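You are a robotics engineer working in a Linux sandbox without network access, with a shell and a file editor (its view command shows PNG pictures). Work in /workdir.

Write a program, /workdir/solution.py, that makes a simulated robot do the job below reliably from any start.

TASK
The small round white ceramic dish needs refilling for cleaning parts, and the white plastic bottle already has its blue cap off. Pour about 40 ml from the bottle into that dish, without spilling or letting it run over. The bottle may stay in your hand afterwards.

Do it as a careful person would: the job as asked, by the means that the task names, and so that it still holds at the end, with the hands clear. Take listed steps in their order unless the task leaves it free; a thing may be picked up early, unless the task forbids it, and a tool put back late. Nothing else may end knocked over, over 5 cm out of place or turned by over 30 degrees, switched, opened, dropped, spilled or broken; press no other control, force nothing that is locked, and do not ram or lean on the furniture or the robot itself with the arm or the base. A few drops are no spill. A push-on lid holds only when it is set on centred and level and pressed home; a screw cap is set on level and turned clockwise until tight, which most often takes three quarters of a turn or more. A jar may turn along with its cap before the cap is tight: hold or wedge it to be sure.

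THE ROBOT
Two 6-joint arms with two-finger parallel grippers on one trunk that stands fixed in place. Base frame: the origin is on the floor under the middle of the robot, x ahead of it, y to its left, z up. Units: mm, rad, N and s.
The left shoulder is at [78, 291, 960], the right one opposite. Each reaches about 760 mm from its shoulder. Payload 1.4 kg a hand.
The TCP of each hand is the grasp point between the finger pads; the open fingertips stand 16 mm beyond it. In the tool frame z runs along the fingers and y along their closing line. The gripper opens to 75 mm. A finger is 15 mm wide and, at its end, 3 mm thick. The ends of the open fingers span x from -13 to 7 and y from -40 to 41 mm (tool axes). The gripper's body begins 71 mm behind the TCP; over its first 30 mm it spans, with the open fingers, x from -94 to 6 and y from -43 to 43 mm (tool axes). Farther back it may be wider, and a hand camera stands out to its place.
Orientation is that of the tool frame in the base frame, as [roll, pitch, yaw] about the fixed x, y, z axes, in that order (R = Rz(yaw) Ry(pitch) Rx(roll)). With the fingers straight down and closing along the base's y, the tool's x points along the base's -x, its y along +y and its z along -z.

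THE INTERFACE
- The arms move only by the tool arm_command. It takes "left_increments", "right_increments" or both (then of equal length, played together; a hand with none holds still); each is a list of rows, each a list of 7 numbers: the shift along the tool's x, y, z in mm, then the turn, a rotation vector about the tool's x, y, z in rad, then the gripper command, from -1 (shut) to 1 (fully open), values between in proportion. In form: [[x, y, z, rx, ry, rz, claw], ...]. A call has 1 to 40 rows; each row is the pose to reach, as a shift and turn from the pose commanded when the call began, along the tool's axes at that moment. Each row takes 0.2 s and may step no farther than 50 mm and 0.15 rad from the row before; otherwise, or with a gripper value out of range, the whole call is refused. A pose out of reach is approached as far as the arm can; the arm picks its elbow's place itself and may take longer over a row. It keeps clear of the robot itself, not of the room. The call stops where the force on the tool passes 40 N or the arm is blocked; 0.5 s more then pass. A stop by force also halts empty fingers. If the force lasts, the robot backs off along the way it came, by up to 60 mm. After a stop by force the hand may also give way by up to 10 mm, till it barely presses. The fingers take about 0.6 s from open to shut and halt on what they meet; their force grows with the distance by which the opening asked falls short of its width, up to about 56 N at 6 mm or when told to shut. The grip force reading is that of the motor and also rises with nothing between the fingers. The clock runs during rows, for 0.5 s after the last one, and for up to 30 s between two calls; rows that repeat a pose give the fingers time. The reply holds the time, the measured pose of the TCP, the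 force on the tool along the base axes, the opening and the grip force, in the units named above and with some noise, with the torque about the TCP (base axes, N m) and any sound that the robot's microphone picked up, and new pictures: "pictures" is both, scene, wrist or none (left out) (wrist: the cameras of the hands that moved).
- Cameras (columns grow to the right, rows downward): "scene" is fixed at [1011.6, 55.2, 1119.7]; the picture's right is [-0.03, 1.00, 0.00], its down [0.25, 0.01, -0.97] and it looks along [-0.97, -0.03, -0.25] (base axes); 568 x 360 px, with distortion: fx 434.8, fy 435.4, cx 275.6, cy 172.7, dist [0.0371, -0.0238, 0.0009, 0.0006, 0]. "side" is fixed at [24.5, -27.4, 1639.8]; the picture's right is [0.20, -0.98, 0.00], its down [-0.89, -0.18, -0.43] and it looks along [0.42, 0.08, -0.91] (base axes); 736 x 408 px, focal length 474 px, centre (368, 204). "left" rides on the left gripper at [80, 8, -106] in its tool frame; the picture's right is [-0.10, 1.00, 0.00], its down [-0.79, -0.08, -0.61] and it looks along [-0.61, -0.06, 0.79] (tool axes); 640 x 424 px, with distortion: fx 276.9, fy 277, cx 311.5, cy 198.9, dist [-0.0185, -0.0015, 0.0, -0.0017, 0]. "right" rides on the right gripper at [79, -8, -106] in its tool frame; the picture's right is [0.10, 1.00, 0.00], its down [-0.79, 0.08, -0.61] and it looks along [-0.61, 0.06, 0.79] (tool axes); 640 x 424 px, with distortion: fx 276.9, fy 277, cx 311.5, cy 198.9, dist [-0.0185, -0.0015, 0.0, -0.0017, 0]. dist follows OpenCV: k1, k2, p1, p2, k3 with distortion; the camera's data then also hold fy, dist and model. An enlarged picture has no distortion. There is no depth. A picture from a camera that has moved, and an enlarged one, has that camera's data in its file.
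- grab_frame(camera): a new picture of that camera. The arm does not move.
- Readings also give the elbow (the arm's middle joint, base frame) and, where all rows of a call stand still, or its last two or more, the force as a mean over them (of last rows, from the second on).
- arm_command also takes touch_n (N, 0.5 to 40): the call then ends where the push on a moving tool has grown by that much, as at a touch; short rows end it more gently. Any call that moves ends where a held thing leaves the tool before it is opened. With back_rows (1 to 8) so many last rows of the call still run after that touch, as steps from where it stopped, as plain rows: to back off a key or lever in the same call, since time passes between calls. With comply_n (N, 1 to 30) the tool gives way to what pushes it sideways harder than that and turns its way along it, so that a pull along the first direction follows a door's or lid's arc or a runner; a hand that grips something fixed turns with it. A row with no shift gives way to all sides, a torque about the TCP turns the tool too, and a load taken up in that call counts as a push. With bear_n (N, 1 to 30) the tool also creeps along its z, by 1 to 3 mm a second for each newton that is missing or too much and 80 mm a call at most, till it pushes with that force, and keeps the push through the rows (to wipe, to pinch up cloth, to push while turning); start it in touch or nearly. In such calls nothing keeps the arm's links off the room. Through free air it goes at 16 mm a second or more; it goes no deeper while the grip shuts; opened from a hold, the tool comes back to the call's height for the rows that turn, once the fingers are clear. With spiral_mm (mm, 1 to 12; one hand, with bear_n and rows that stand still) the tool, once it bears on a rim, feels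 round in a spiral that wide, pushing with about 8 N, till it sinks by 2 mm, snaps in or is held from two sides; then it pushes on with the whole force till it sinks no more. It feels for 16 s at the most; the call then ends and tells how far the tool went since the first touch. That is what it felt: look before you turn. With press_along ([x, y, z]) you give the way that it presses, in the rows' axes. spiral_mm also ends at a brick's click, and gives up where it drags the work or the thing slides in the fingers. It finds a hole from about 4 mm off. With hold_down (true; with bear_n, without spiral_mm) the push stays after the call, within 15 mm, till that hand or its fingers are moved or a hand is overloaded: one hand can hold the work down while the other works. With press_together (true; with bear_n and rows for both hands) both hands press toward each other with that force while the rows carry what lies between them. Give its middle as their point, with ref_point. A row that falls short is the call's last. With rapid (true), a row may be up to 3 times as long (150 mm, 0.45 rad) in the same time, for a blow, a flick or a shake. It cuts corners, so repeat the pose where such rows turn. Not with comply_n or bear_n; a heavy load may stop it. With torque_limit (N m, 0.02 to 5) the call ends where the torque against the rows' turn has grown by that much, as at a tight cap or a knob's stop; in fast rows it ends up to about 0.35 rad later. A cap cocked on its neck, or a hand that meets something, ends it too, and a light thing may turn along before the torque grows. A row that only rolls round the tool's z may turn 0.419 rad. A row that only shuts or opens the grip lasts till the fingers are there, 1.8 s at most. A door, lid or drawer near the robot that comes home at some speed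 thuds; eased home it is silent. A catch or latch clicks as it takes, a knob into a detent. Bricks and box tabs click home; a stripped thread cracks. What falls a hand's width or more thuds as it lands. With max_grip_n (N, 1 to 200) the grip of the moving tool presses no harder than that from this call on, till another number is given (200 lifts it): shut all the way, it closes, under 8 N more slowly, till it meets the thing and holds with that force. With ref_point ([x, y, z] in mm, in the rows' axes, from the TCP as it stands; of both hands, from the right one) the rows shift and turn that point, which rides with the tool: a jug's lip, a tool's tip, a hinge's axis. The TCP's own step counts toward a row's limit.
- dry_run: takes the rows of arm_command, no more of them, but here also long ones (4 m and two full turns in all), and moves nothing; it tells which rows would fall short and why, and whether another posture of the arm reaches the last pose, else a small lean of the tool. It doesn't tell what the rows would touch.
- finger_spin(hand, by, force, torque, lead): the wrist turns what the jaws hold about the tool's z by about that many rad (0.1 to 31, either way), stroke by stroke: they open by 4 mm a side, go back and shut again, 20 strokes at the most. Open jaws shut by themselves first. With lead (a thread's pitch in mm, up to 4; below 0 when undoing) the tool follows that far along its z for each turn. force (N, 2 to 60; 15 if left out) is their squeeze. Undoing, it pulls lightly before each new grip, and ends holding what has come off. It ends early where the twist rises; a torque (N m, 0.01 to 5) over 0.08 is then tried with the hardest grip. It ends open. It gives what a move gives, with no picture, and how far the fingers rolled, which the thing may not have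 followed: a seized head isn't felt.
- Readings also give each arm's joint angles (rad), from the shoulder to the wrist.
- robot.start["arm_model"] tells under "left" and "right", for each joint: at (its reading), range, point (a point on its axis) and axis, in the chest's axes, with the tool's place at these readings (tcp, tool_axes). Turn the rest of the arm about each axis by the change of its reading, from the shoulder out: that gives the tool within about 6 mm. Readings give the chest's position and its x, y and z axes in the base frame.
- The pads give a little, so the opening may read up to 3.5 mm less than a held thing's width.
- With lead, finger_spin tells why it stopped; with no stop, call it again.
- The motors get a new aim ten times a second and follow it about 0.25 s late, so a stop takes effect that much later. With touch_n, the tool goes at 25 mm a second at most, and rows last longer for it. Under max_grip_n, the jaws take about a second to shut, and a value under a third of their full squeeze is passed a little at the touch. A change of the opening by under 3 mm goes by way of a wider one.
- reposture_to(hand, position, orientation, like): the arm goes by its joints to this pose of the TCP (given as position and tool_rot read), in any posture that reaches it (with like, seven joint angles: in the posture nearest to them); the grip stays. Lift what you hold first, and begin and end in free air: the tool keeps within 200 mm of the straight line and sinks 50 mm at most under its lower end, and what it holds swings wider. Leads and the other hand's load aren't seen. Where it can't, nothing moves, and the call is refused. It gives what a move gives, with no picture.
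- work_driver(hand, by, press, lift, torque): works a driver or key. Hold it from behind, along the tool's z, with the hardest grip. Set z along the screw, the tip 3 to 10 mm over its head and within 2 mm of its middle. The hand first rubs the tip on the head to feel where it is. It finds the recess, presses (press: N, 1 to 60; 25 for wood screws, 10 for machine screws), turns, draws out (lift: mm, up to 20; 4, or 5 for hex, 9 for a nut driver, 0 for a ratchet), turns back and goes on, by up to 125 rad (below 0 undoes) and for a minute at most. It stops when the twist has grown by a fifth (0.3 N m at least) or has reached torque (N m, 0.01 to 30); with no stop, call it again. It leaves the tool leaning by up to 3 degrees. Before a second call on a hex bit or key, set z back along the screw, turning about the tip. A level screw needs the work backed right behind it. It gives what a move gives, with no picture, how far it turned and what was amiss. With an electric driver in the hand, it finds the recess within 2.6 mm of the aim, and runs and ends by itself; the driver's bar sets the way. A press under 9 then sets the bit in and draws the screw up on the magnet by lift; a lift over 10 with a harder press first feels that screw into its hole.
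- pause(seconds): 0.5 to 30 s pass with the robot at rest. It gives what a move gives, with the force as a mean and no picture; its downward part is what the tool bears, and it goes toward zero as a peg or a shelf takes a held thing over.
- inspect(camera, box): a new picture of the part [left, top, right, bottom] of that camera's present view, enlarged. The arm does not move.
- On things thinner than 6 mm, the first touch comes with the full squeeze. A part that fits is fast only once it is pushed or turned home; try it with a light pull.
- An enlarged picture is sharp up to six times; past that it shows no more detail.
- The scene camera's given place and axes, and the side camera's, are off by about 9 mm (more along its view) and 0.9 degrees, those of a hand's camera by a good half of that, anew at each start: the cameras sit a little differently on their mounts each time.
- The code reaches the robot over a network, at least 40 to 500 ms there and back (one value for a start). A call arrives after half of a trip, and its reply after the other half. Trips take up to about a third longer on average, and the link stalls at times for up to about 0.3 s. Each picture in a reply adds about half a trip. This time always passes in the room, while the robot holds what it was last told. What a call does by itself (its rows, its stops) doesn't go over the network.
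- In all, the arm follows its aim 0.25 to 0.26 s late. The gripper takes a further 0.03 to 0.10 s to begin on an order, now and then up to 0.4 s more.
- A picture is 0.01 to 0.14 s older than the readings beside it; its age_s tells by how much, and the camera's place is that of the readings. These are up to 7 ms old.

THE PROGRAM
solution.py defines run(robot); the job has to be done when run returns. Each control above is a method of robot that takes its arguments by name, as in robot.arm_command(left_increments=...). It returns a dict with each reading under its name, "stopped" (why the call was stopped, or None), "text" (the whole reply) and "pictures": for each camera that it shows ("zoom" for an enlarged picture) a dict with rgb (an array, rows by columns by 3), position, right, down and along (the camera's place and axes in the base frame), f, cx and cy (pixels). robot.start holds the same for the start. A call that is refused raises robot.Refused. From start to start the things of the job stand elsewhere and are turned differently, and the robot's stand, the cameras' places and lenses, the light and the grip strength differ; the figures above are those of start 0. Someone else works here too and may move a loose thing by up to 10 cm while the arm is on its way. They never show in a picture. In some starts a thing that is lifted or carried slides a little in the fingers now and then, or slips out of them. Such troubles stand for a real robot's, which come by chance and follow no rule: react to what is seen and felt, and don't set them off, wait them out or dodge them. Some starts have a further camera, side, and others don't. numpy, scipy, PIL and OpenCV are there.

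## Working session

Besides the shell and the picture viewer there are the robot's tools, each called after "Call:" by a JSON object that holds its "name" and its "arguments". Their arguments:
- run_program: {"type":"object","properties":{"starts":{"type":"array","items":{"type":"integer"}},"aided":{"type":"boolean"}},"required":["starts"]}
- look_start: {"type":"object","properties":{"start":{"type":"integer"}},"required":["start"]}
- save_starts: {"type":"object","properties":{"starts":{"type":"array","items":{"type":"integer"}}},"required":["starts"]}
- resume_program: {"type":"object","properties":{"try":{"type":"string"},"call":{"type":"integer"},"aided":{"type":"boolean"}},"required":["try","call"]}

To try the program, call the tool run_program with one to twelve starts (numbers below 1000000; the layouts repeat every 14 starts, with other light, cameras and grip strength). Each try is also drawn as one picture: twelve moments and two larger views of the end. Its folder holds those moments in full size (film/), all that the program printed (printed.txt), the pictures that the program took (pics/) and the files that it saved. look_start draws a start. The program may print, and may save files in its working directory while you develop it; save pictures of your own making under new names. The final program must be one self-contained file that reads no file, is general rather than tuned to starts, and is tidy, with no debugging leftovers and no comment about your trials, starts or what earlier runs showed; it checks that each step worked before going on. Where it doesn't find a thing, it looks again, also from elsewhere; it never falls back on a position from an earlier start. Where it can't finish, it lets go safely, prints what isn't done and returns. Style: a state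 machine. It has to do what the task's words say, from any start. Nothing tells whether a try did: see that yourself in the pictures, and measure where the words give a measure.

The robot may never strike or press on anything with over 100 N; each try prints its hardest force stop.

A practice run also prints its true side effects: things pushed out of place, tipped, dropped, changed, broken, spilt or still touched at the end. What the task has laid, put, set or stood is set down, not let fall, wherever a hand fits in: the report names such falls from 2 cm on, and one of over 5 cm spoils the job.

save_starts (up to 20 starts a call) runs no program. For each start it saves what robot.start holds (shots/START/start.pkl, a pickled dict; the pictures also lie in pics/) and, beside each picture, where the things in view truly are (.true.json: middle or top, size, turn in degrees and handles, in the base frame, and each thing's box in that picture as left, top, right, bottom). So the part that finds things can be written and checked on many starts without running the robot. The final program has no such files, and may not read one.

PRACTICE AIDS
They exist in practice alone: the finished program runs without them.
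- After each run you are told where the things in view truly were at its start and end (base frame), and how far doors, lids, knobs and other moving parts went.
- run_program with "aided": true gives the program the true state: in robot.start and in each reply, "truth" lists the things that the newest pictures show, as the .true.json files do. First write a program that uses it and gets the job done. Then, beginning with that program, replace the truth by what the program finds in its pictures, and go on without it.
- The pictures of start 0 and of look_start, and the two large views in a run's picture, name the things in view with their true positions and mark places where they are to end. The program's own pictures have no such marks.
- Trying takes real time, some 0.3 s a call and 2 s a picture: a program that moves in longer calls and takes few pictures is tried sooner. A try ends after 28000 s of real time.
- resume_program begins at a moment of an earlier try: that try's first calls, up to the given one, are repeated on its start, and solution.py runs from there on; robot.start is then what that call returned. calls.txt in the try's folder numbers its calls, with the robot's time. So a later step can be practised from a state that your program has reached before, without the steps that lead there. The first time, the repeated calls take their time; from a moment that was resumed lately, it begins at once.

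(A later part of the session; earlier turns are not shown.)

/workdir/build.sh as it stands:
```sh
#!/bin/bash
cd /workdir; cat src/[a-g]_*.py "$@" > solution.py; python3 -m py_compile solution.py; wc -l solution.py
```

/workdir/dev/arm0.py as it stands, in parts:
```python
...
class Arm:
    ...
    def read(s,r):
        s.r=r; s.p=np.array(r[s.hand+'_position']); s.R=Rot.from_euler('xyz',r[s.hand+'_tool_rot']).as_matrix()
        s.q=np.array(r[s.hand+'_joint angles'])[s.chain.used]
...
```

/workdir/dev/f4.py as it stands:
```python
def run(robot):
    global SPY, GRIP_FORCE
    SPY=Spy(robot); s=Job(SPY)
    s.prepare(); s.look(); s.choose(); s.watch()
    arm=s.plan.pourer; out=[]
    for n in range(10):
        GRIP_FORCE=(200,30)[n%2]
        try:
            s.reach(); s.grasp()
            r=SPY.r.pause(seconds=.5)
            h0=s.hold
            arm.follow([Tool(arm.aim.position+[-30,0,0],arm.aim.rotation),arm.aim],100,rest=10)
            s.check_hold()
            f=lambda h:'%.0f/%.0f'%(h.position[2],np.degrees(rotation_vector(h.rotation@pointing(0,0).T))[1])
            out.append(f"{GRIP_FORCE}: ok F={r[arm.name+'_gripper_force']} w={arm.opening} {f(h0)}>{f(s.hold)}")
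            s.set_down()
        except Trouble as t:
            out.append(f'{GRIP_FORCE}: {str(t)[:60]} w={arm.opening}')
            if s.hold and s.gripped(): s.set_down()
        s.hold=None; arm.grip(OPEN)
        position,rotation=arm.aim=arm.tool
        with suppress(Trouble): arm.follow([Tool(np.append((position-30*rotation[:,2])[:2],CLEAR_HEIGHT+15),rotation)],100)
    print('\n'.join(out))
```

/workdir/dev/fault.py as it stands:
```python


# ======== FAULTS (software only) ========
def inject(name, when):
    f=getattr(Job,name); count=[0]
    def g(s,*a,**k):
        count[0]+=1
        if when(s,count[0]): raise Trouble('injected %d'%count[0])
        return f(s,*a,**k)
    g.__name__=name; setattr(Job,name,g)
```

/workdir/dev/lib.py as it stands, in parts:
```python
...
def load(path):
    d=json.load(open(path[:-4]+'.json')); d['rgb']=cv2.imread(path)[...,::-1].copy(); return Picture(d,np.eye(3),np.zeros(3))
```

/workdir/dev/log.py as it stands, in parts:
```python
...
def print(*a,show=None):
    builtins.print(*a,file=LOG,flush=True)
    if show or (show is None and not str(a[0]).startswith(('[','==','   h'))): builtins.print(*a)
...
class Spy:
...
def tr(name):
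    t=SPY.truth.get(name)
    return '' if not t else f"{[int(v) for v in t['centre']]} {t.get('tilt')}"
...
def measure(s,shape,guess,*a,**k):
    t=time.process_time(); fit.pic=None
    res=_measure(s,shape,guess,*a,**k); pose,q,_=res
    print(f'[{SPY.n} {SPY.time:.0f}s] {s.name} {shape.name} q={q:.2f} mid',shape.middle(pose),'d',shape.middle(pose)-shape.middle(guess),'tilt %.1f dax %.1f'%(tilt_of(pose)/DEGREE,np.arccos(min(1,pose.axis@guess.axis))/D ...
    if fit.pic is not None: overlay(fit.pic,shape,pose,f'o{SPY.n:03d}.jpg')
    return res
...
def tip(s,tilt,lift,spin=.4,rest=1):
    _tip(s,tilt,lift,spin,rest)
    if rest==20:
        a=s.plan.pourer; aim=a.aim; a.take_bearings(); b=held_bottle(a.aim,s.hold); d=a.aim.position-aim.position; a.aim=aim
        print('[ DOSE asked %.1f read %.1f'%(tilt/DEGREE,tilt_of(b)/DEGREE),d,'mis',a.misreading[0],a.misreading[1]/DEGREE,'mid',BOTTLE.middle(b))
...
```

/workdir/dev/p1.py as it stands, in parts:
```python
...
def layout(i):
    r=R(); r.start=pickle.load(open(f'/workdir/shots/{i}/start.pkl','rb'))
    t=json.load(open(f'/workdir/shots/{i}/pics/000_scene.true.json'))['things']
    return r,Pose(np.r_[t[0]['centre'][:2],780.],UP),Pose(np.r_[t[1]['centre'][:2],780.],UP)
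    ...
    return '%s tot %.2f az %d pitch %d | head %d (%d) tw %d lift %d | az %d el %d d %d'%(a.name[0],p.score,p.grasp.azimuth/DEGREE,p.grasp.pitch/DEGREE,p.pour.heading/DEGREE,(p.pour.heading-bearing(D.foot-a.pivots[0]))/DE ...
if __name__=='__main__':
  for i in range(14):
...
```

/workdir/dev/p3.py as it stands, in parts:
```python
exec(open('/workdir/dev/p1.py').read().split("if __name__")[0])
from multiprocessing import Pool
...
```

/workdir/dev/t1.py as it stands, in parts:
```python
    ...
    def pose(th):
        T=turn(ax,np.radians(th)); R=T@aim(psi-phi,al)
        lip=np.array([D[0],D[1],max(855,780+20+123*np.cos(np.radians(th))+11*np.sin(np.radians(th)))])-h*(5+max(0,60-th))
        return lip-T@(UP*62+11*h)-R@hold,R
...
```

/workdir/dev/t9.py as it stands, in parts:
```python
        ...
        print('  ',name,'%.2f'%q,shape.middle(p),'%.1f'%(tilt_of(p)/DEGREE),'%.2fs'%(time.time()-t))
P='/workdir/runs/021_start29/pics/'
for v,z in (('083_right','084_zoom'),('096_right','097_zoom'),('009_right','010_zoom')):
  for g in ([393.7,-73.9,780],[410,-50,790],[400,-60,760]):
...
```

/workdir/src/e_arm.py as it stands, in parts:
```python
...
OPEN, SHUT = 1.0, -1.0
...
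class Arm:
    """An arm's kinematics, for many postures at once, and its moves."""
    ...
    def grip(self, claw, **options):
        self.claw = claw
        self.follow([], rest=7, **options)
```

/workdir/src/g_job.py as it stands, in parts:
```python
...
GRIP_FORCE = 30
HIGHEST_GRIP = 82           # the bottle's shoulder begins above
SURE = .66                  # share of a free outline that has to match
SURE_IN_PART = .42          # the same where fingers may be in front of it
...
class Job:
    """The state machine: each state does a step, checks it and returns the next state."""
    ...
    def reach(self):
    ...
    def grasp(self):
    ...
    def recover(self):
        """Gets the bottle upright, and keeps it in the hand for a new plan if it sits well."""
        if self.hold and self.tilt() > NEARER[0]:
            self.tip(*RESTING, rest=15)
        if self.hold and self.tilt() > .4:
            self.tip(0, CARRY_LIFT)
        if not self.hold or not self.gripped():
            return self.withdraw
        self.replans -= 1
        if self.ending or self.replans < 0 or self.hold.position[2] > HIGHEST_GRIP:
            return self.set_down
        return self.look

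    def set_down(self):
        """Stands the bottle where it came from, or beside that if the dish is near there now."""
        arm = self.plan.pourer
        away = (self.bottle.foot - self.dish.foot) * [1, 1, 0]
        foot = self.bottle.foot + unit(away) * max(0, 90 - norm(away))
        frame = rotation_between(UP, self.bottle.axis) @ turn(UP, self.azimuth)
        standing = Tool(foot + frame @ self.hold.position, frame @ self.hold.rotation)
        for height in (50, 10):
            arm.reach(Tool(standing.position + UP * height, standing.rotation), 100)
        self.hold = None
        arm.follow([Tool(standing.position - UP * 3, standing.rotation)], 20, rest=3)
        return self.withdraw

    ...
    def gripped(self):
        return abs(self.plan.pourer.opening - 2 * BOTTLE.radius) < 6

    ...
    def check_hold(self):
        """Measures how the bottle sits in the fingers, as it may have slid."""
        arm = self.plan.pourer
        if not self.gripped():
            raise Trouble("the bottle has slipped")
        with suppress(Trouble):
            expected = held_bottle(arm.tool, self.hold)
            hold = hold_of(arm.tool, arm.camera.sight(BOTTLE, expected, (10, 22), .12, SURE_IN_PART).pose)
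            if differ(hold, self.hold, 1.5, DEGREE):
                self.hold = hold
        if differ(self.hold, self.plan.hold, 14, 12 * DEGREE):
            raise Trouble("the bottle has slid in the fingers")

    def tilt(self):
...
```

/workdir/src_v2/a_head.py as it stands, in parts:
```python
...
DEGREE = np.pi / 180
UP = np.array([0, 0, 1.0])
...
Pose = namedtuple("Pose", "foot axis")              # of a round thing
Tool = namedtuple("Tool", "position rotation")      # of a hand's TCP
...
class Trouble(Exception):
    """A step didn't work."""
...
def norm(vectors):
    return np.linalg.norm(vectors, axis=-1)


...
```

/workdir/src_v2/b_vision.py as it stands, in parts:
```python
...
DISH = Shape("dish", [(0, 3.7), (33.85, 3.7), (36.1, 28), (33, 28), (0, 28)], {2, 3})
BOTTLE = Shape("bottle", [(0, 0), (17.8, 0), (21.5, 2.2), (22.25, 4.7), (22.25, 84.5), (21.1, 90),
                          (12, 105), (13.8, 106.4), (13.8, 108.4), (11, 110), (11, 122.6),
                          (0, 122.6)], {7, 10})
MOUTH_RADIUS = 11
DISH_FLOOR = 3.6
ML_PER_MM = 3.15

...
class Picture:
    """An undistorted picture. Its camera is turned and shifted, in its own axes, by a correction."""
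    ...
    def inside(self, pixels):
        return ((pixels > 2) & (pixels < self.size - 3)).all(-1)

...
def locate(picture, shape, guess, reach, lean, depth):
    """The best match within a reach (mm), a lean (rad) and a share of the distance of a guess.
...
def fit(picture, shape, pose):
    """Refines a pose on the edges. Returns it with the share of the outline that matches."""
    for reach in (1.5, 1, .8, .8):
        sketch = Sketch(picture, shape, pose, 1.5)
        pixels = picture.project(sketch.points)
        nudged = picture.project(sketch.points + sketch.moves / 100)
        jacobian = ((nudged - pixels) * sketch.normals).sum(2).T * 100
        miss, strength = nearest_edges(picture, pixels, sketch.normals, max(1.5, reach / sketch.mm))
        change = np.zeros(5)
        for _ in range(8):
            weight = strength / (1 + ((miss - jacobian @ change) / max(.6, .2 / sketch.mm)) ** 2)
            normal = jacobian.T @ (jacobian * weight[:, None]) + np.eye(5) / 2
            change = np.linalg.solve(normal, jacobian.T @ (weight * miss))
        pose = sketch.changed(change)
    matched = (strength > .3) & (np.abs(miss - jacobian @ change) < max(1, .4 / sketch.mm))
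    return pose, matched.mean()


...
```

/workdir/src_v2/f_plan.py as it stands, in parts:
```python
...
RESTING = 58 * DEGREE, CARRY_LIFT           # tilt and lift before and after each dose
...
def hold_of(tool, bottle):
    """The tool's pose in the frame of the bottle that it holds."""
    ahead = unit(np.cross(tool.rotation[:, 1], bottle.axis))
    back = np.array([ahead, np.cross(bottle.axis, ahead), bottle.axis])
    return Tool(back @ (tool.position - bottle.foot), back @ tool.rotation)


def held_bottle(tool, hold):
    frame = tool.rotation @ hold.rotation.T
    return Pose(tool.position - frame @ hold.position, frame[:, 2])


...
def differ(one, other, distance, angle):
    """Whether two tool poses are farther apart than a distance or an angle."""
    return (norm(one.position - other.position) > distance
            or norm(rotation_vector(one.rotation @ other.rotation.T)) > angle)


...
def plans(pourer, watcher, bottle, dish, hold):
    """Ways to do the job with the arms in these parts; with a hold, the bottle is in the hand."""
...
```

```bash
cd /workdir; python3 - <<'EOF'
p='/workdir/src/b_vision.py'; s=open(p).read()
s=s.replace("    return pose, matched.mean()\n","    return pose, matched.mean() / max(picture.inside(pixels).mean(), .85)\n")
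open(p,'w').write(s)
p='/workdir/dev/f4.py'; s=open(p).read()
s=s.replace("GRIP_FORCE=(200,30)[n%2]","pass")
s=s.replace("            out.append(f'{GRIP_FORCE}: {str(t)[:60]} w={arm.opening}')\n","            SPY.grab_frame(camera='scene'); SPY.grab_frame(camera=arm.name)\n            out.append(f'{str(t)[:40]} w={arm.opening} tool over foot {arm.tool.position[2]-s.bottle.foot[2]:.0f} truth {tr(\"alcohol bottle\")} call {SPY.n}')\n")
s=s.replace("""out.append(f"{GRIP_FORCE}: ok F={r[arm.name+'_gripper_force']} w={arm.opening} {f(h0)}>{f(s.hold)}")""","""out.append(f"ok {f(h0)}>{f(s.hold)}")""")
s=s.replace("range(10)","range(12)").replace("'\\n'.join(out)","' | '.join(out)")
open(p,'w').write(s)
EOF
./build.sh dev/log.py dev/fault.py dev/f4.py
```

```text
1155 solution.py
```

Call:
{"name": "run_program", "arguments": {"starts": [38,32], "aided": true}}

```text
start 38: the program ran to its end; ended at 452 s after 325 calls; force stops 0; side effects: none; picture: runs/025_start38/film.png
truly, at the start (base frame, mm): alcohol bottle middle [512.0, 82.0, 841.0], turned 130.0 degrees; cleaning dish middle [483.0, -110.0, 794.0], turned 115.0 degrees; alcohol bottle cap middle [450.0, 170.0, 787.0], turned 90.0 degrees
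truly, at the end (base frame, mm): alcohol bottle middle [519.0, 60.0, 841.0], turned 137.0 degrees; cleaning dish middle [483.0, -110.0, 794.0], turned 115.0 degrees; capacitor middle [671.0, -201.0, 790.0], turned -170.0 degrees; alcohol bottle cap middle [450.0, 170.0, 787.0], turned 90.0 degrees; spare battery connector middle [713.0, -203.0, 784.0], turned 131.0 degrees; battery lead middle [726.0, -261.0, 790.0]; battery lead middle [734.0, -261.0, 790.0]; purple battery plug middle [739.0, -201.0, 784.0], turned 96.0 degrees; orange right-turning propeller middle [661.0, -92.0, 783.0], turned -134.0 degrees; purple flight battery middle [720.0, -345.0, 795.0], turned -92.0 degrees; purple standoff middle [755.0, -204.0, 783.0], turned 90.0 degrees; orange left-turning propeller middle [676.0, 50.0, 783.0], turned -171.0 degrees; charger start key middle [820.0, -365.0, 828.0], slid to -0.0 (shut 0.0, open 2.0); green left-turning propeller middle [765.0, -41.0, 783.0], turned 152.0 degrees; battery checker middle [845.0, -268.0, 793.0], turned 90.0 degrees; battery charger plug middle [652.0, -510.0, 828.0], turned 90.0 degrees
truly, parts that move: charger start key slides from 0 (shut) to 2 (open) mm: -0 at the start, -0 to -0 on the way, -0 at the end
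ok 71/31>71/31 | ok 69/31>69/31 | ok 70/30>70/30 | ok 71/31>71/31 | the bottle has slipped w=19.3 tool over foot 112 truth [504, 77, 844] 1 call 135 | ok 69/30>69/30 | the bottle has slipped w=21.0 tool over foot 120 truth [508, 73, 842] 0 call 183 | ok 70/31>70/31 | ok 69/30>74/31 | ok 71/31>71/31 | ok 71/31>71/31 | ok 71/30>71/30

start 32: the program ran to its end; ended at 490 s after 304 calls; force stops 0; side effects: none; picture: runs/025_start32/film.png
truly, at the start (base frame, mm): alcohol bottle middle [475.0, 56.0, 841.0], turned 21.0 degrees; cleaning dish middle [461.0, -67.0, 794.0], turned 8.0 degrees; alcohol bottle cap middle [400.0, 120.0, 787.0], turned 90.0 degrees; orange right-turning propeller middle [611.0, -142.0, 783.0], turned -134.0 degrees; orange left-turning propeller middle [626.0, 0.0, 783.0], turned -171.0 degrees
truly, at the end (base frame, mm): alcohol bottle middle [492.0, 55.0, 841.0], turned 28.0 degrees; cleaning dish middle [461.0, -67.0, 794.0], turned 8.0 degrees; alcohol bottle cap middle [400.0, 120.0, 787.0], turned 90.0 degrees; orange right-turning propeller middle [611.0, -142.0, 783.0], turned -134.0 degrees; capacitor middle [621.0, -251.0, 790.0], turned -170.0 degrees; orange left-turning propeller middle [626.0, 0.0, 783.0], turned -171.0 degrees; spare battery connector middle [663.0, -253.0, 784.0], turned 131.0 degrees; purple battery plug middle [689.0, -251.0, 784.0], turned 96.0 degrees; battery lead middle [676.0, -311.0, 790.0]; purple standoff middle [705.0, -254.0, 783.0], turned 90.0 degrees; battery lead middle [684.0, -311.0, 790.0]; green left-turning propeller middle [715.0, -91.0, 783.0], turned 152.0 degrees; purple flight battery middle [670.0, -395.0, 795.0], turned -92.0 degrees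; green right-turning propeller middle [797.0, -187.0, 783.0], turned 115.0 degrees; arm switch middle [824.0, -79.0, 854.0], turned to -16.0 degrees (shut -16.0, open 16.0); white parts tray middle [776.0, 124.0, 797.0], turned 92.0 degrees
truly, parts that move: transmitter model wheel turns from 0 (shut) to 360 (open) degrees: -0 at the start, -0 to -0 on the way, -0 at the end; arm switch turns from -16 (shut) to 16 (open) degrees: -16 at the start, -16 to -16 on the way, -16 at the end; beeper switch turns from -16 (shut) to 16 (open) degrees: -16 at the start, -16 to -16 on the way, -16 at the end
ok 69/29>69/29 | ok 70/29>72/30 | the bottle has slipped w=19.9 tool over foot 113 truth [474, 54, 842] 1 call 78 | ok 70/30>70/30 | the bottle has slipped w=19.6 tool over foot 111 truth [467, 58, 842] 1 call 123 | ok 71/30>71/30 | the bottle has slipped w=21.9 tool over foot 116 truth [475, 51, 842] 0 call 168 | ok 71/29>71/29 | the left arm stopped: stopped in row 3 ( w=10.3 tool over foot 130 truth [479, 54, 843] 6 call 215 | ok 69/29>69/29 | ok 67/30>67/30 | ok 69/29>69/29
```

```bash
cd /workdir; python3 - <<'EOF'
p='/workdir/src/g_job.py'; s=open(p).read()
s=s.replace("""        if not self.hold or not self.gripped():
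            return self.withdraw
""","""        if self.hold and not self.gripped():
            self.hold = self.caught()
        if not self.hold:
            return self.withdraw
""")
s=s.replace("""        for height in (50, 10):
""","""        for height in (50, 10) if norm((standing.position - arm.tool.position)[:2]) > 20 else (10,):
""")
s=s.replace("""        if differ(self.hold, self.plan.hold, 14, 12 * DEGREE):
            raise Trouble("the bottle has slid in the fingers")
""","""        if differ(self.hold, self.plan.hold, 14, 12 * DEGREE) or self.hold.position[2] > HIGHEST_GRIP:
            raise Trouble("the bottle has slid in the fingers")

    def caught(self):
        \"\"\"The hold on a slipped bottle, if it hangs above the bench by its shoulder or neck.\"\"\"
        arm = self.plan.pourer
        expected = held_bottle(arm.tool, self.hold._replace(position=UP * NECK_HEIGHT))
        sighting = arm.camera.measure(BOTTLE, expected, 22, .12)
        aloft = sighting.quality > SURE_IN_PART and sighting.pose.foot[2] > self.bottle.foot[2] + 10
        return hold_of(arm.tool, sighting.pose) if aloft and arm.opening > 1.5 * MOUTH_RADIUS else None
""")
s=s.replace("HIGHEST_GRIP = 82 ","HIGHEST_GRIP = 84 ")
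open(p,'w').write(s)
p='/workdir/src/b_vision.py'; s=open(p).read()
s=s.replace("MOUTH_RADIUS = 11\n","MOUTH_RADIUS = 11\nNECK_HEIGHT = 105\n")
open(p,'w').write(s)
EOF
cat > dev/f5.py <<'EOF'
# first grasp deliberately by the neck or the shoulder; the program believes in its usual hold
_grasp=Job.grasp
def grasp2(s):
    s.ng=getattr(s,'ng',0)+1
    if s.ng>2: return _grasp(s)
    arm=s.plan.pourer; hold=hold_of(arm.tool,s.bottle)
    arm.reach(Tool(arm.tool.position+UP*((113,100)[s.ng-1]-hold.position[2]),arm.tool.rotation),60)
    arm.grip(SHUT,max_grip_n=GRIP_FORCE); s.hold,s.azimuth,s.replans=hold,s.plan.grasp.azimuth,2
    arm.reach(Tool(arm.tool.position+UP*30,arm.tool.rotation),70,8); print('opening',arm.opening)
    s.check_hold(); return s.carry
grasp2.__name__='grasp'; Job.grasp=grasp2
_wd=Job.withdraw
def wd(s):
    SPY.grab_frame(camera='scene'); print('before opening',tr('alcohol bottle')); return _wd(s)
wd.__name__='withdraw'; Job.withdraw=wd
EOF
./build.sh dev/log.py dev/fault.py dev/f5.py
```

```text
1157 solution.py
```

Call:
{"name": "run_program", "arguments": {"starts": [43,42], "aided": true}}

```text
start 43: the program ran to its end; ended at 257 s after 132 calls; force stops 0; side effects: none; picture: runs/026_start43/film.png
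truly, at the start (base frame, mm): alcohol bottle middle [500.0, 27.0, 841.0], turned 103.0 degrees; cleaning dish middle [408.0, -65.0, 794.0], turned 172.0 degrees; alcohol bottle cap middle [400.0, 170.0, 787.0], turned 90.0 degrees; capacitor middle [621.0, -201.0, 790.0], turned -170.0 degrees; orange right-turning propeller middle [611.0, -92.0, 783.0], turned -134.0 degrees; spare battery connector middle [663.0, -203.0, 784.0], turned 131.0 degrees; orange left-turning propeller middle [626.0, 50.0, 783.0], turned -171.0 degrees
truly, at the end (base frame, mm): alcohol bottle middle [334.0, -77.0, 881.0], turned 107.0 degrees; cleaning dish middle [408.0, -65.0, 794.0], turned 172.0 degrees; orange right-turning propeller middle [611.0, -92.0, 783.0], turned -134.0 degrees; alcohol bottle cap middle [400.0, 170.0, 787.0], turned 90.0 degrees; purple flight battery middle [670.0, -345.0, 795.0], turned -92.0 degrees; orange left-turning propeller middle [626.0, 50.0, 783.0], turned -171.0 degrees; green left-turning propeller middle [715.0, -42.0, 783.0], turned 152.0 degrees; battery charger plug middle [602.0, -510.0, 828.0], turned 90.0 degrees; charger start key middle [770.0, -365.0, 828.0], slid to -0.0 (shut 0.0, open 2.0); battery checker middle [795.0, -268.0, 793.0], turned 90.0 degrees; green right-turning propeller middle [797.0, -137.0, 783.0], turned 115.0 degrees; battery charger cord middle [685.0, -488.0, 802.0]; arm switch middle [824.0, -30.0, 854.0], turned to -16.0 degrees (shut -16.0, open 16.0); battery charger middle [790.0, -400.0, 809.0], turned 90.0 degrees; charger mode switch middle [816.0, -396.0, 839.0], turned to -18.0 degrees (shut -18.0, open 18.0); charge current dial middle [812.0, -434.0, 838.0], turned to 0.0 degrees (shut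 0.0, open 120.0)
truly, parts that move: charger start key slides from 0 (shut) to 2 (open) mm: -0 at the start, -0 to -0 on the way, -0 at the end; arm switch turns from -16 (shut) to 16 (open) degrees: -16 at the start, -16 to -16 on the way, -16 at the end; charger mode switch turns from -18 (shut) to 18 (open) degrees: -18 at the start, -18 to -18 on the way, -18 at the end; charge current dial turns from 0 (shut) to 120 (open) degrees: 0 at the start, 0 to 0 on the way, 0 at the end; beeper switch turns from -16 (shut) to 16 (open) degrees: -16 at the start, -16 to -16 on the way, -16 at the end; transmitter model wheel turns from 0 (shut) to 360 (open) degrees: -0 at the start, -0 to -0 on the way, -0 at the end
opening 21.0
Trouble in step grasp: the bottle has slipped.
before opening [495, 29, 842] 1
opening 19.7
Trouble in step grasp: the bottle has slipped.
before opening [491, 30, 844] 2
Done: the dish holds about 39 ml.

start 42: the program ran to its end; ended at 252 s after 135 calls; force stops 0; side effects: none; picture: runs/026_start42/film.png
truly, at the start (base frame, mm): alcohol bottle middle [325.0, 30.0, 841.0], turned 87.0 degrees; cleaning dish middle [492.0, 45.0, 794.0], turned -80.0 degrees; alcohol bottle cap middle [400.0, 170.0, 787.0], turned 90.0 degrees; orange left-turning propeller middle [626.0, 50.0, 783.0], turned -171.0 degrees; orange right-turning propeller middle [611.0, -92.0, 783.0], turned -134.0 degrees; capacitor middle [621.0, -201.0, 790.0], turned -170.0 degrees
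truly, at the end (base frame, mm): alcohol bottle middle [417.0, 69.0, 884.0], turned 59.0 degrees; cleaning dish middle [492.0, 45.0, 794.0], turned -80.0 degrees; alcohol bottle cap middle [400.0, 170.0, 787.0], turned 90.0 degrees; orange left-turning propeller middle [626.0, 50.0, 783.0], turned -171.0 degrees; orange right-turning propeller middle [611.0, -92.0, 783.0], turned -134.0 degrees; white parts tray middle [776.0, 174.0, 797.0], turned 92.0 degrees; green left-turning propeller middle [715.0, -41.0, 783.0], turned 152.0 degrees; transmitter model wheel middle [828.0, 29.0, 847.0], turned to -0.0 degrees (shut 0.0, open 360.0); red screwdriver middle [751.0, 264.0, 792.0], turned 175.0 degrees; arm switch middle [824.0, -29.0, 854.0], turned to -16.0 degrees (shut -16.0, open 16.0); drone transmitter middle [844.0, 30.0, 799.0], turned 93.0 degrees; capacitor middle [621.0, -201.0, 790.0], turned -170.0 degrees; rubber battery pad middle [880.0, 194.0, 781.0], turned 90.0 degrees; steel tweezers middle [822.0, 329.0, 782.0], turned 96.0 degrees; spare battery connector middle [663.0, -203.0, 784.0], turned 131.0 degrees; 200 mm cable tie middle [909.0, 228.0, 784.0], turned 6.0 degrees
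truly, parts that move: transmitter model wheel turns from 0 (shut) to 360 (open) degrees: -0 at the start, -0 to -0 on the way, -0 at the end; roll stick turns from 0 (shut) to 22 (open) degrees: -0 at the start, -0 to -0 on the way, -0 at the end; beeper switch turns from -16 (shut) to 16 (open) degrees: -16 at the start, -16 to -16 on the way, -16 at the end; arm switch turns from -16 (shut) to 16 (open) degrees: -16 at the start, -16 to -16 on the way, -16 at the end
opening 20.6
Trouble in step grasp: the bottle has slipped.
before opening [325, 34, 842] 2
opening 20.1
Trouble in step grasp: the bottle has slipped.
before opening [325, 39, 842] 1
Done: the dish holds about 39 ml.
```

```bash
cd /workdir; cat > dev/f6.py <<'EOF'
_run=run
def run(robot):
    global SPY
    SPY=Spy(robot); job=Job(SPY)
    if 'side' in robot.start['pictures']:
        print('no fixed cameras'); job.fixed=[]
    else:
        print('align always fails')
        _al=Job.align
        def al(s):
            s.tip(*RESTING); raise Trouble('injected')
        al.__name__='align'; Job.align=al
    job.run()
EOF
./build.sh dev/log.py dev/fault.py dev/f6.py; for s in 20 21 22 23 24 25 26 27 28 29 30 31 32 33 35 38 39 40 41 42 43 44; do d=$(ls -d runs/*_start$s | tail -1); ls $d/pics/000_side.png >/dev/null 2>&1 && echo -n "$s:side " || echo -n "$s:no "; done
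```

```text
1155 solution.py
20:side 21:side 22:side 23:side 24:side 25:side 26:side 27:side 28:side 29:side 30:side 31:side 32:side 33:side 35:side 38:side 39:side 40:side 41:side 42:side 43:side 44:side 
```

```bash
cd /workdir; python3 - <<'EOF'
import pickle
print([(i,sorted(pickle.load(open(f'shots/{i}/start.pkl','rb'))['pictures'])[-1]) for i in range(20)])
import json,glob
for s in (20,31,27,40):
    d=sorted(glob.glob(f'runs/*_start{s}'))[-1]; print(s,json.load(open(d+'/pics/000_scene.json'))['position'])
EOF
sed -i "s/if 'side' in robot.start\['pictures'\]:/if MODE==0:/" dev/f6.py; echo "MODE=0" > dev/m.py; ./build.sh dev/log.py dev/fault.py dev/m.py dev/f6.py
```

```text
[(0, 'side'), (1, 'side'), (2, 'side'), (3, 'side'), (4, 'side'), (5, 'side'), (6, 'side'), (7, 'side'), (8, 'side'), (9, 'side'), (10, 'side'), (11, 'side'), (12, 'side'), (13, 'side'), (14, 'side'), (15, 'side'), (16, 'side'), (17, 'side'), (18, 'side'), (19, 'side')]
20 [1062.1, 300.2, 1237.0]
31 [1014.9, -323.1, 1099.8]
27 [1399.2, 557.8, 1192.4]
40 [920.2, 472.3, 1240.0]
1156 solution.py
```

Call:
{"name": "run_program", "arguments": {"starts": [20,31,27], "aided": true}}

```text
start 20: the program ran to its end; ended at 131 s after 68 calls; force stops 0; side effects: none; picture: runs/027_start20/film.png
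truly, at the start (base frame, mm): alcohol bottle middle [692.0, -28.0, 841.0], turned -62.0 degrees; cleaning dish middle [605.0, 30.0, 794.0], turned 166.0 degrees
truly, at the end (base frame, mm): alcohol bottle middle [642.0, -35.0, 896.0], turned -19.0 degrees; cleaning dish middle [605.0, 30.0, 794.0], turned 166.0 degrees; alcohol bottle cap middle [650.0, 220.0, 787.0], turned 90.0 degrees; orange right-turning propeller middle [861.0, -42.0, 783.0], turned -134.0 degrees; capacitor middle [871.0, -151.0, 790.0], turned -170.0 degrees; orange left-turning propeller middle [876.0, 100.0, 783.0], turned -171.0 degrees; spare battery connector middle [913.0, -153.0, 784.0], turned 131.0 degrees; purple battery plug middle [939.0, -150.0, 784.0], turned 96.0 degrees; battery lead middle [926.0, -211.0, 790.0]; purple standoff middle [955.0, -154.0, 783.0], turned 90.0 degrees; green left-turning propeller middle [965.0, 9.0, 783.0], turned 152.0 degrees; battery lead middle [934.0, -211.0, 790.0]; purple flight battery middle [920.0, -295.0, 795.0], turned -92.0 degrees; green right-turning propeller middle [1047.0, -87.0, 783.0], turned 115.0 degrees; white parts tray middle [1026.0, 224.0, 797.0], turned 92.0 degrees; arm switch middle [1074.0, 21.0, 854.0], turned to -16.0 degrees (shut -16.0, open 16.0)
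truly, parts that move: arm switch turns from -16 (shut) to 16 (open) degrees: -16 at the start, -16 to -16 on the way, -16 at the end; transmitter model wheel turns from 0 (shut) to 360 (open) degrees: -0 at the start, -0 to -0 on the way, -0 at the end
no fixed cameras
Done: the dish holds about 40 ml.

start 31: the program ran to its end; ended at 141 s after 75 calls; force stops 0; side effects: none; picture: runs/027_start31/film.png
truly, at the start (base frame, mm): alcohol bottle middle [473.0, 233.0, 841.0], turned 178.0 degrees; cleaning dish middle [431.0, 92.0, 794.0], turned 77.0 degrees; battery charger plug middle [602.0, -460.0, 828.0], turned 90.0 degrees; alcohol bottle cap middle [400.0, 220.0, 787.0], turned 90.0 degrees; capacitor middle [621.0, -151.0, 790.0], turned -170.0 degrees; purple flight battery middle [670.0, -295.0, 795.0], turned -92.0 degrees; battery lead middle [676.0, -211.0, 790.0]; battery lead middle [683.0, -211.0, 790.0]; spare battery connector middle [663.0, -153.0, 784.0], turned 131.0 degrees; battery charger cord middle [685.0, -438.0, 802.0]; soldering station plug middle [602.0, -560.0, 828.0], turned 90.0 degrees; purple battery plug middle [689.0, -151.0, 784.0], turned 96.0 degrees; purple standoff middle [705.0, -154.0, 783.0], turned 90.0 degrees; orange right-turning propeller middle [611.0, -42.0, 783.0], turned -134.0 degrees; soldering station cord middle [675.0, -559.0, 806.0]; battery charger middle [790.0, -350.0, 809.0], turned 90.0 degrees
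truly, at the end (base frame, mm): alcohol bottle middle [364.0, 52.0, 895.0], turned -153.0 degrees; cleaning dish middle [431.0, 92.0, 794.0], turned 77.0 degrees; alcohol bottle cap middle [400.0, 220.0, 787.0], turned 90.0 degrees; orange right-turning propeller middle [611.0, -42.0, 783.0], turned -134.0 degrees; orange left-turning propeller middle [626.0, 100.0, 783.0], turned -171.0 degrees; capacitor middle [621.0, -151.0, 790.0], turned -170.0 degrees; spare battery connector middle [663.0, -153.0, 784.0], turned 131.0 degrees; green left-turning propeller middle [715.0, 8.0, 783.0], turned 152.0 degrees; purple battery plug middle [689.0, -151.0, 784.0], turned 96.0 degrees; purple standoff middle [705.0, -154.0, 783.0], turned 90.0 degrees; battery lead middle [676.0, -211.0, 790.0]; battery lead middle [683.0, -211.0, 790.0]; purple flight battery middle [670.0, -295.0, 795.0], turned -92.0 degrees; drone transmitter middle [844.0, 79.0, 799.0], turned 93.0 degrees; white parts tray middle [776.0, 224.0, 797.0], turned 92.0 degrees; battery checker middle [795.0, -218.0, 793.0], turned 90.0 degrees
truly, parts that move: arm switch turns from -16 (shut) to 16 (open) degrees: -16 at the start, -16 to -16 on the way, -16 at the end; transmitter model wheel turns from 0 (shut) to 360 (open) degrees: -0 at the start, -0 to -0 on the way, -0 at the end; beeper switch turns from -16 (shut) to 16 (open) degrees: -16 at the start, -16 to -16 on the way, -16 at the end
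no fixed cameras
Done: the dish holds about 43 ml.

start 27: the program ran to its end; ended at 147 s after 68 calls; force stops 0; side effects: none; picture: runs/027_start27/film.png
truly, at the start (base frame, mm): alcohol bottle middle [429.0, 76.0, 841.0], turned -42.0 degrees; cleaning dish middle [421.0, -194.0, 794.0], turned -158.0 degrees; alcohol bottle cap middle [400.0, 170.0, 787.0], turned 90.0 degrees; capacitor middle [621.0, -201.0, 790.0], turned -170.0 degrees; orange right-turning propeller middle [611.0, -92.0, 783.0], turned -134.0 degrees
truly, at the end (base frame, mm): alcohol bottle middle [486.0, -146.0, 882.0], turned -98.0 degrees; cleaning dish middle [421.0, -194.0, 794.0], turned -158.0 degrees; capacitor middle [621.0, -201.0, 790.0], turned -170.0 degrees; orange right-turning propeller middle [611.0, -92.0, 783.0], turned -134.0 degrees; battery lead middle [676.0, -261.0, 790.0]; spare battery connector middle [663.0, -203.0, 784.0], turned 131.0 degrees; battery lead middle [683.0, -261.0, 790.0]; purple flight battery middle [670.0, -345.0, 795.0], turned -92.0 degrees; purple battery plug middle [689.0, -201.0, 784.0], turned 96.0 degrees; purple standoff middle [705.0, -204.0, 783.0], turned 90.0 degrees; charger start key middle [770.0, -365.0, 828.0], slid to -0.0 (shut 0.0, open 2.0); orange left-turning propeller middle [626.0, 50.0, 783.0], turned -171.0 degrees; battery charger plug middle [602.0, -510.0, 828.0], turned 90.0 degrees; green left-turning propeller middle [715.0, -42.0, 783.0], turned 152.0 degrees; battery checker middle [795.0, -268.0, 793.0], turned 90.0 degrees; battery charger cord middle [685.0, -488.0, 802.0]
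truly, parts that move: charger start key slides from 0 (shut) to 2 (open) mm: -0 at the start, -0 to -0 on the way, -0 at the end
no fixed cameras
Done: the dish holds about 40 ml.
```

```bash
cd /workdir; echo "MODE=1" > dev/m.py; ./build.sh dev/log.py dev/fault.py dev/m.py dev/f6.py
```

```text
1156 solution.py
```

Call:
{"name": "run_program", "arguments": {"starts": [41,44], "aided": true}}

```text
start 41: the program ran to its end; ended at 645 s after 252 calls; force stops 0; side effects: none; picture: runs/028_start41/film.png
truly, at the start (base frame, mm): alcohol bottle middle [429.0, 76.0, 841.0], turned -42.0 degrees; cleaning dish middle [421.0, -194.0, 794.0], turned -158.0 degrees; alcohol bottle cap middle [400.0, 170.0, 787.0], turned 90.0 degrees; capacitor middle [621.0, -201.0, 790.0], turned -170.0 degrees; orange right-turning propeller middle [611.0, -92.0, 783.0], turned -134.0 degrees; spare battery connector middle [663.0, -203.0, 784.0], turned 131.0 degrees
truly, at the end (base frame, mm): alcohol bottle middle [435.0, 79.0, 841.0], turned -43.0 degrees; cleaning dish middle [421.0, -194.0, 794.0], turned -158.0 degrees; alcohol bottle cap middle [400.0, 170.0, 787.0], turned 90.0 degrees; capacitor middle [621.0, -201.0, 790.0], turned -170.0 degrees; orange right-turning propeller middle [611.0, -92.0, 783.0], turned -134.0 degrees; spare battery connector middle [663.0, -203.0, 784.0], turned 131.0 degrees
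truly, parts that move: transmitter model wheel turns from 0 (shut) to 360 (open) degrees: -0 at the start, -0 to -0 on the way, -0 at the end; arm switch turns from -16 (shut) to 16 (open) degrees: -16 at the start, -16 to -16 on the way, -16 at the end; beeper switch turns from -16 (shut) to 16 (open) degrees: -16 at the start, -16 to -16 on the way, -16 at the end; charger start key slides from 0 (shut) to 2 (open) mm: -0 at the start, -0 to -0 on the way, -0 at the end; charge current dial turns from 0 (shut) to 120 (open) degrees: 0 at the start, 0 to 0 on the way, 0 at the end; charger mode switch turns from -18 (shut) to 18 (open) degrees: -18 at the start, -18 to -18 on the way, -18 at the end
align always fails
Trouble in step align: injected.
Trouble in step align: injected.
Trouble in step align: injected.
Trouble in step align: injected.
Trouble in step align: injected.
Trouble in step align: injected.
Trouble in step align: injected.
Trouble in step align: injected.
Trouble in step align: injected.
Trouble in step align: injected.
Not done: about 0 of 40 ml are poured into the dish.

start 44: the program ran to its end; ended at 561 s after 271 calls; force stops 0; side effects: none; picture: runs/028_start44/film.png
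truly, at the start (base frame, mm): alcohol bottle middle [477.0, 68.0, 841.0], turned 69.0 degrees; cleaning dish middle [504.0, -58.0, 794.0], turned 105.0 degrees; alcohol bottle cap middle [450.0, 170.0, 787.0], turned 90.0 degrees; capacitor middle [671.0, -201.0, 790.0], turned -170.0 degrees; orange right-turning propeller middle [661.0, -92.0, 783.0], turned -134.0 degrees
truly, at the end (base frame, mm): alcohol bottle middle [478.0, 66.0, 841.0], turned 71.0 degrees; cleaning dish middle [504.0, -58.0, 794.0], turned 105.0 degrees; alcohol bottle cap middle [450.0, 170.0, 787.0], turned 90.0 degrees; capacitor middle [671.0, -201.0, 790.0], turned -170.0 degrees; orange right-turning propeller middle [661.0, -92.0, 783.0], turned -134.0 degrees
truly, parts that move: charger start key slides from 0 (shut) to 2 (open) mm: -0 at the start, -0 to -0 on the way, -0 at the end; arm switch turns from -16 (shut) to 16 (open) degrees: -16 at the start, -16 to -16 on the way, -16 at the end; transmitter model wheel turns from 0 (shut) to 360 (open) degrees: -0 at the start, -0 to -0 on the way, -0 at the end; beeper switch turns from -16 (shut) to 16 (open) degrees: -16 at the start, -16 to -16 on the way, -16 at the end; roll stick turns from 0 (shut) to 22 (open) degrees: -0 at the start, -0 to -0 on the way, -0 at the end; throttle stick turns from -24 (shut) to 24 (open) degrees: -24 at the start, -24 to -24 on the way, -24 at the end; yaw stick turns from 0 (shut) to 22 (open) degrees: -0 at the start, -0 to -0 on the way, -0 at the end
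align always fails
Trouble in step align: injected.
Trouble in step align: injected.
Trouble in step align: injected.
Trouble in step align: injected.
Trouble in step align: injected.
Trouble in step align: injected.
Trouble in step align: injected.
Trouble in step align: injected.
Trouble in step align: injected.
Trouble in step align: injected.
Not done: about 0 of 40 ml are poured into the dish.
```

```bash
cd /workdir; cat > dev/t10.py <<'EOF'
exec(open('/workdir/dev/p1.py').read().split("if __name__")[0])
def load(path):
    d=json.load(open(path[:-4]+'.json')); d['rgb']=cv2.imread(path)[...,::-1].copy(); return Picture(d,np.eye(3),np.zeros(3))
P='/workdir/runs/021_start29/pics/'
for z,g in (('084_zoom',[400.3,-66.7,776.6]),('010_zoom',[400.3,-66.7,776.6])):
    pic=load(P+z+'.png'); true,q=fit(pic,DISH,locate(pic,DISH,Pose(np.array(g),UP),5,.03,.05)); print(z,q)
    for d in (4,7,10,15,25):
        out=[]
        for a in np.arange(8)*np.pi/4:
            gs=Pose(true.foot+d*np.array([np.cos(a),np.sin(a),0]),true.axis)
            p,q=max(fit(pic,DISH,gs),fit(pic,DISH,locate(pic,DISH,gs,4,.01,.02)),key=lambda r:r[1])
            out.append('%.2f/%.0f'%(q,norm(p.foot-true.foot)))
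        print(' ',d,*out)
r,B,D=layout(0); arms=[Arm(r,'left'),Arm(r,'right')]
for b,d in (([850,470],[850,-470]),([400,0],[860,480]),([860,0],[400,0]),([200,0],[200,100])):
    try: print(b,d,len([p for a in (arms,arms[::-1]) for p in plans(*a,Pose(np.r_[b,780.],UP),Pose(np.r_[d,780.],UP),None)]))
    except Exception as e: print(b,d,'CRASH',repr(e)[:200])
EOF
python3 dev/t10.py; awk 'length>100 {print FILENAME": "FNR": "length}' src/*.py; python3 -m pyflakes --version; python3 -m pycodestyle --version; python3 -c "import scipy,numpy,cv2;print(scipy.__version__,numpy.__version__,cv2.__version__)"
```

```text
084_zoom 0.774869109947644
  4 0.77/0 0.77/0 0.77/0 0.77/0 0.77/0 0.77/0 0.77/0 0.77/0
  7 0.77/0 0.77/0 0.77/0 0.77/0 0.77/0 0.77/0 0.77/0 0.77/0
  10 0.77/0 0.77/0 0.77/0 0.77/0 0.77/0 0.77/0 0.77/0 0.77/0
  15 0.25/6 0.36/13 0.77/0 0.77/0 0.21/3 0.40/9 0.35/17 0.31/10
  25 0.03/23 0.06/27 0.18/20 0.06/21 0.04/27 0.05/26 0.35/17 0.05/26
010_zoom 0.8848167539267016
  4 0.88/0 0.88/0 0.88/0 0.88/0 0.88/0 0.88/0 0.88/0 0.88/0
  7 0.88/0 0.88/0 0.88/0 0.88/0 0.88/0 0.88/0 0.88/0 0.88/0
  10 0.88/0 0.88/0 0.88/0 0.88/0 0.88/0 0.88/0 0.88/0 0.88/0
  15 0.29/3 0.40/5 0.49/17 0.88/0 0.42/9 0.36/12 0.36/30 0.34/12
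  25 0.04/22 0.06/19 0.18/17 0.02/21 0.05/25 0.07/27 0.36/21 0.06/22
[850, 470] [850, -470] CRASH ValueError('cannot reshape array of size 0 into shape (0,newaxis,3)')
[400, 0] [860, 480] CRASH ValueError('cannot reshape array of size 0 into shape (0,newaxis,3)')
[860, 0] [400, 0] 0
[200, 0] [200, 100] 64
src/b_vision.py: 71: 105
src/b_vision.py: 79: 101
src/d_camera.py: 22: 102
src/d_camera.py: 50: 101
src/d_camera.py: 63: 106
src/f_plan.py: 17: 102
src/f_plan.py: 132: 103
src/g_job.py: 58: 102
src/g_job.py: 59: 102
src/g_job.py: 126: 106
src/g_job.py: 250: 106
src/g_job.py: 253: 102
src/g_job.py: 262: 103
1.16.1 2.3.5 4.12.0
python3.13: No module named pyflakes
python3.13: No module named pycodestyle
```

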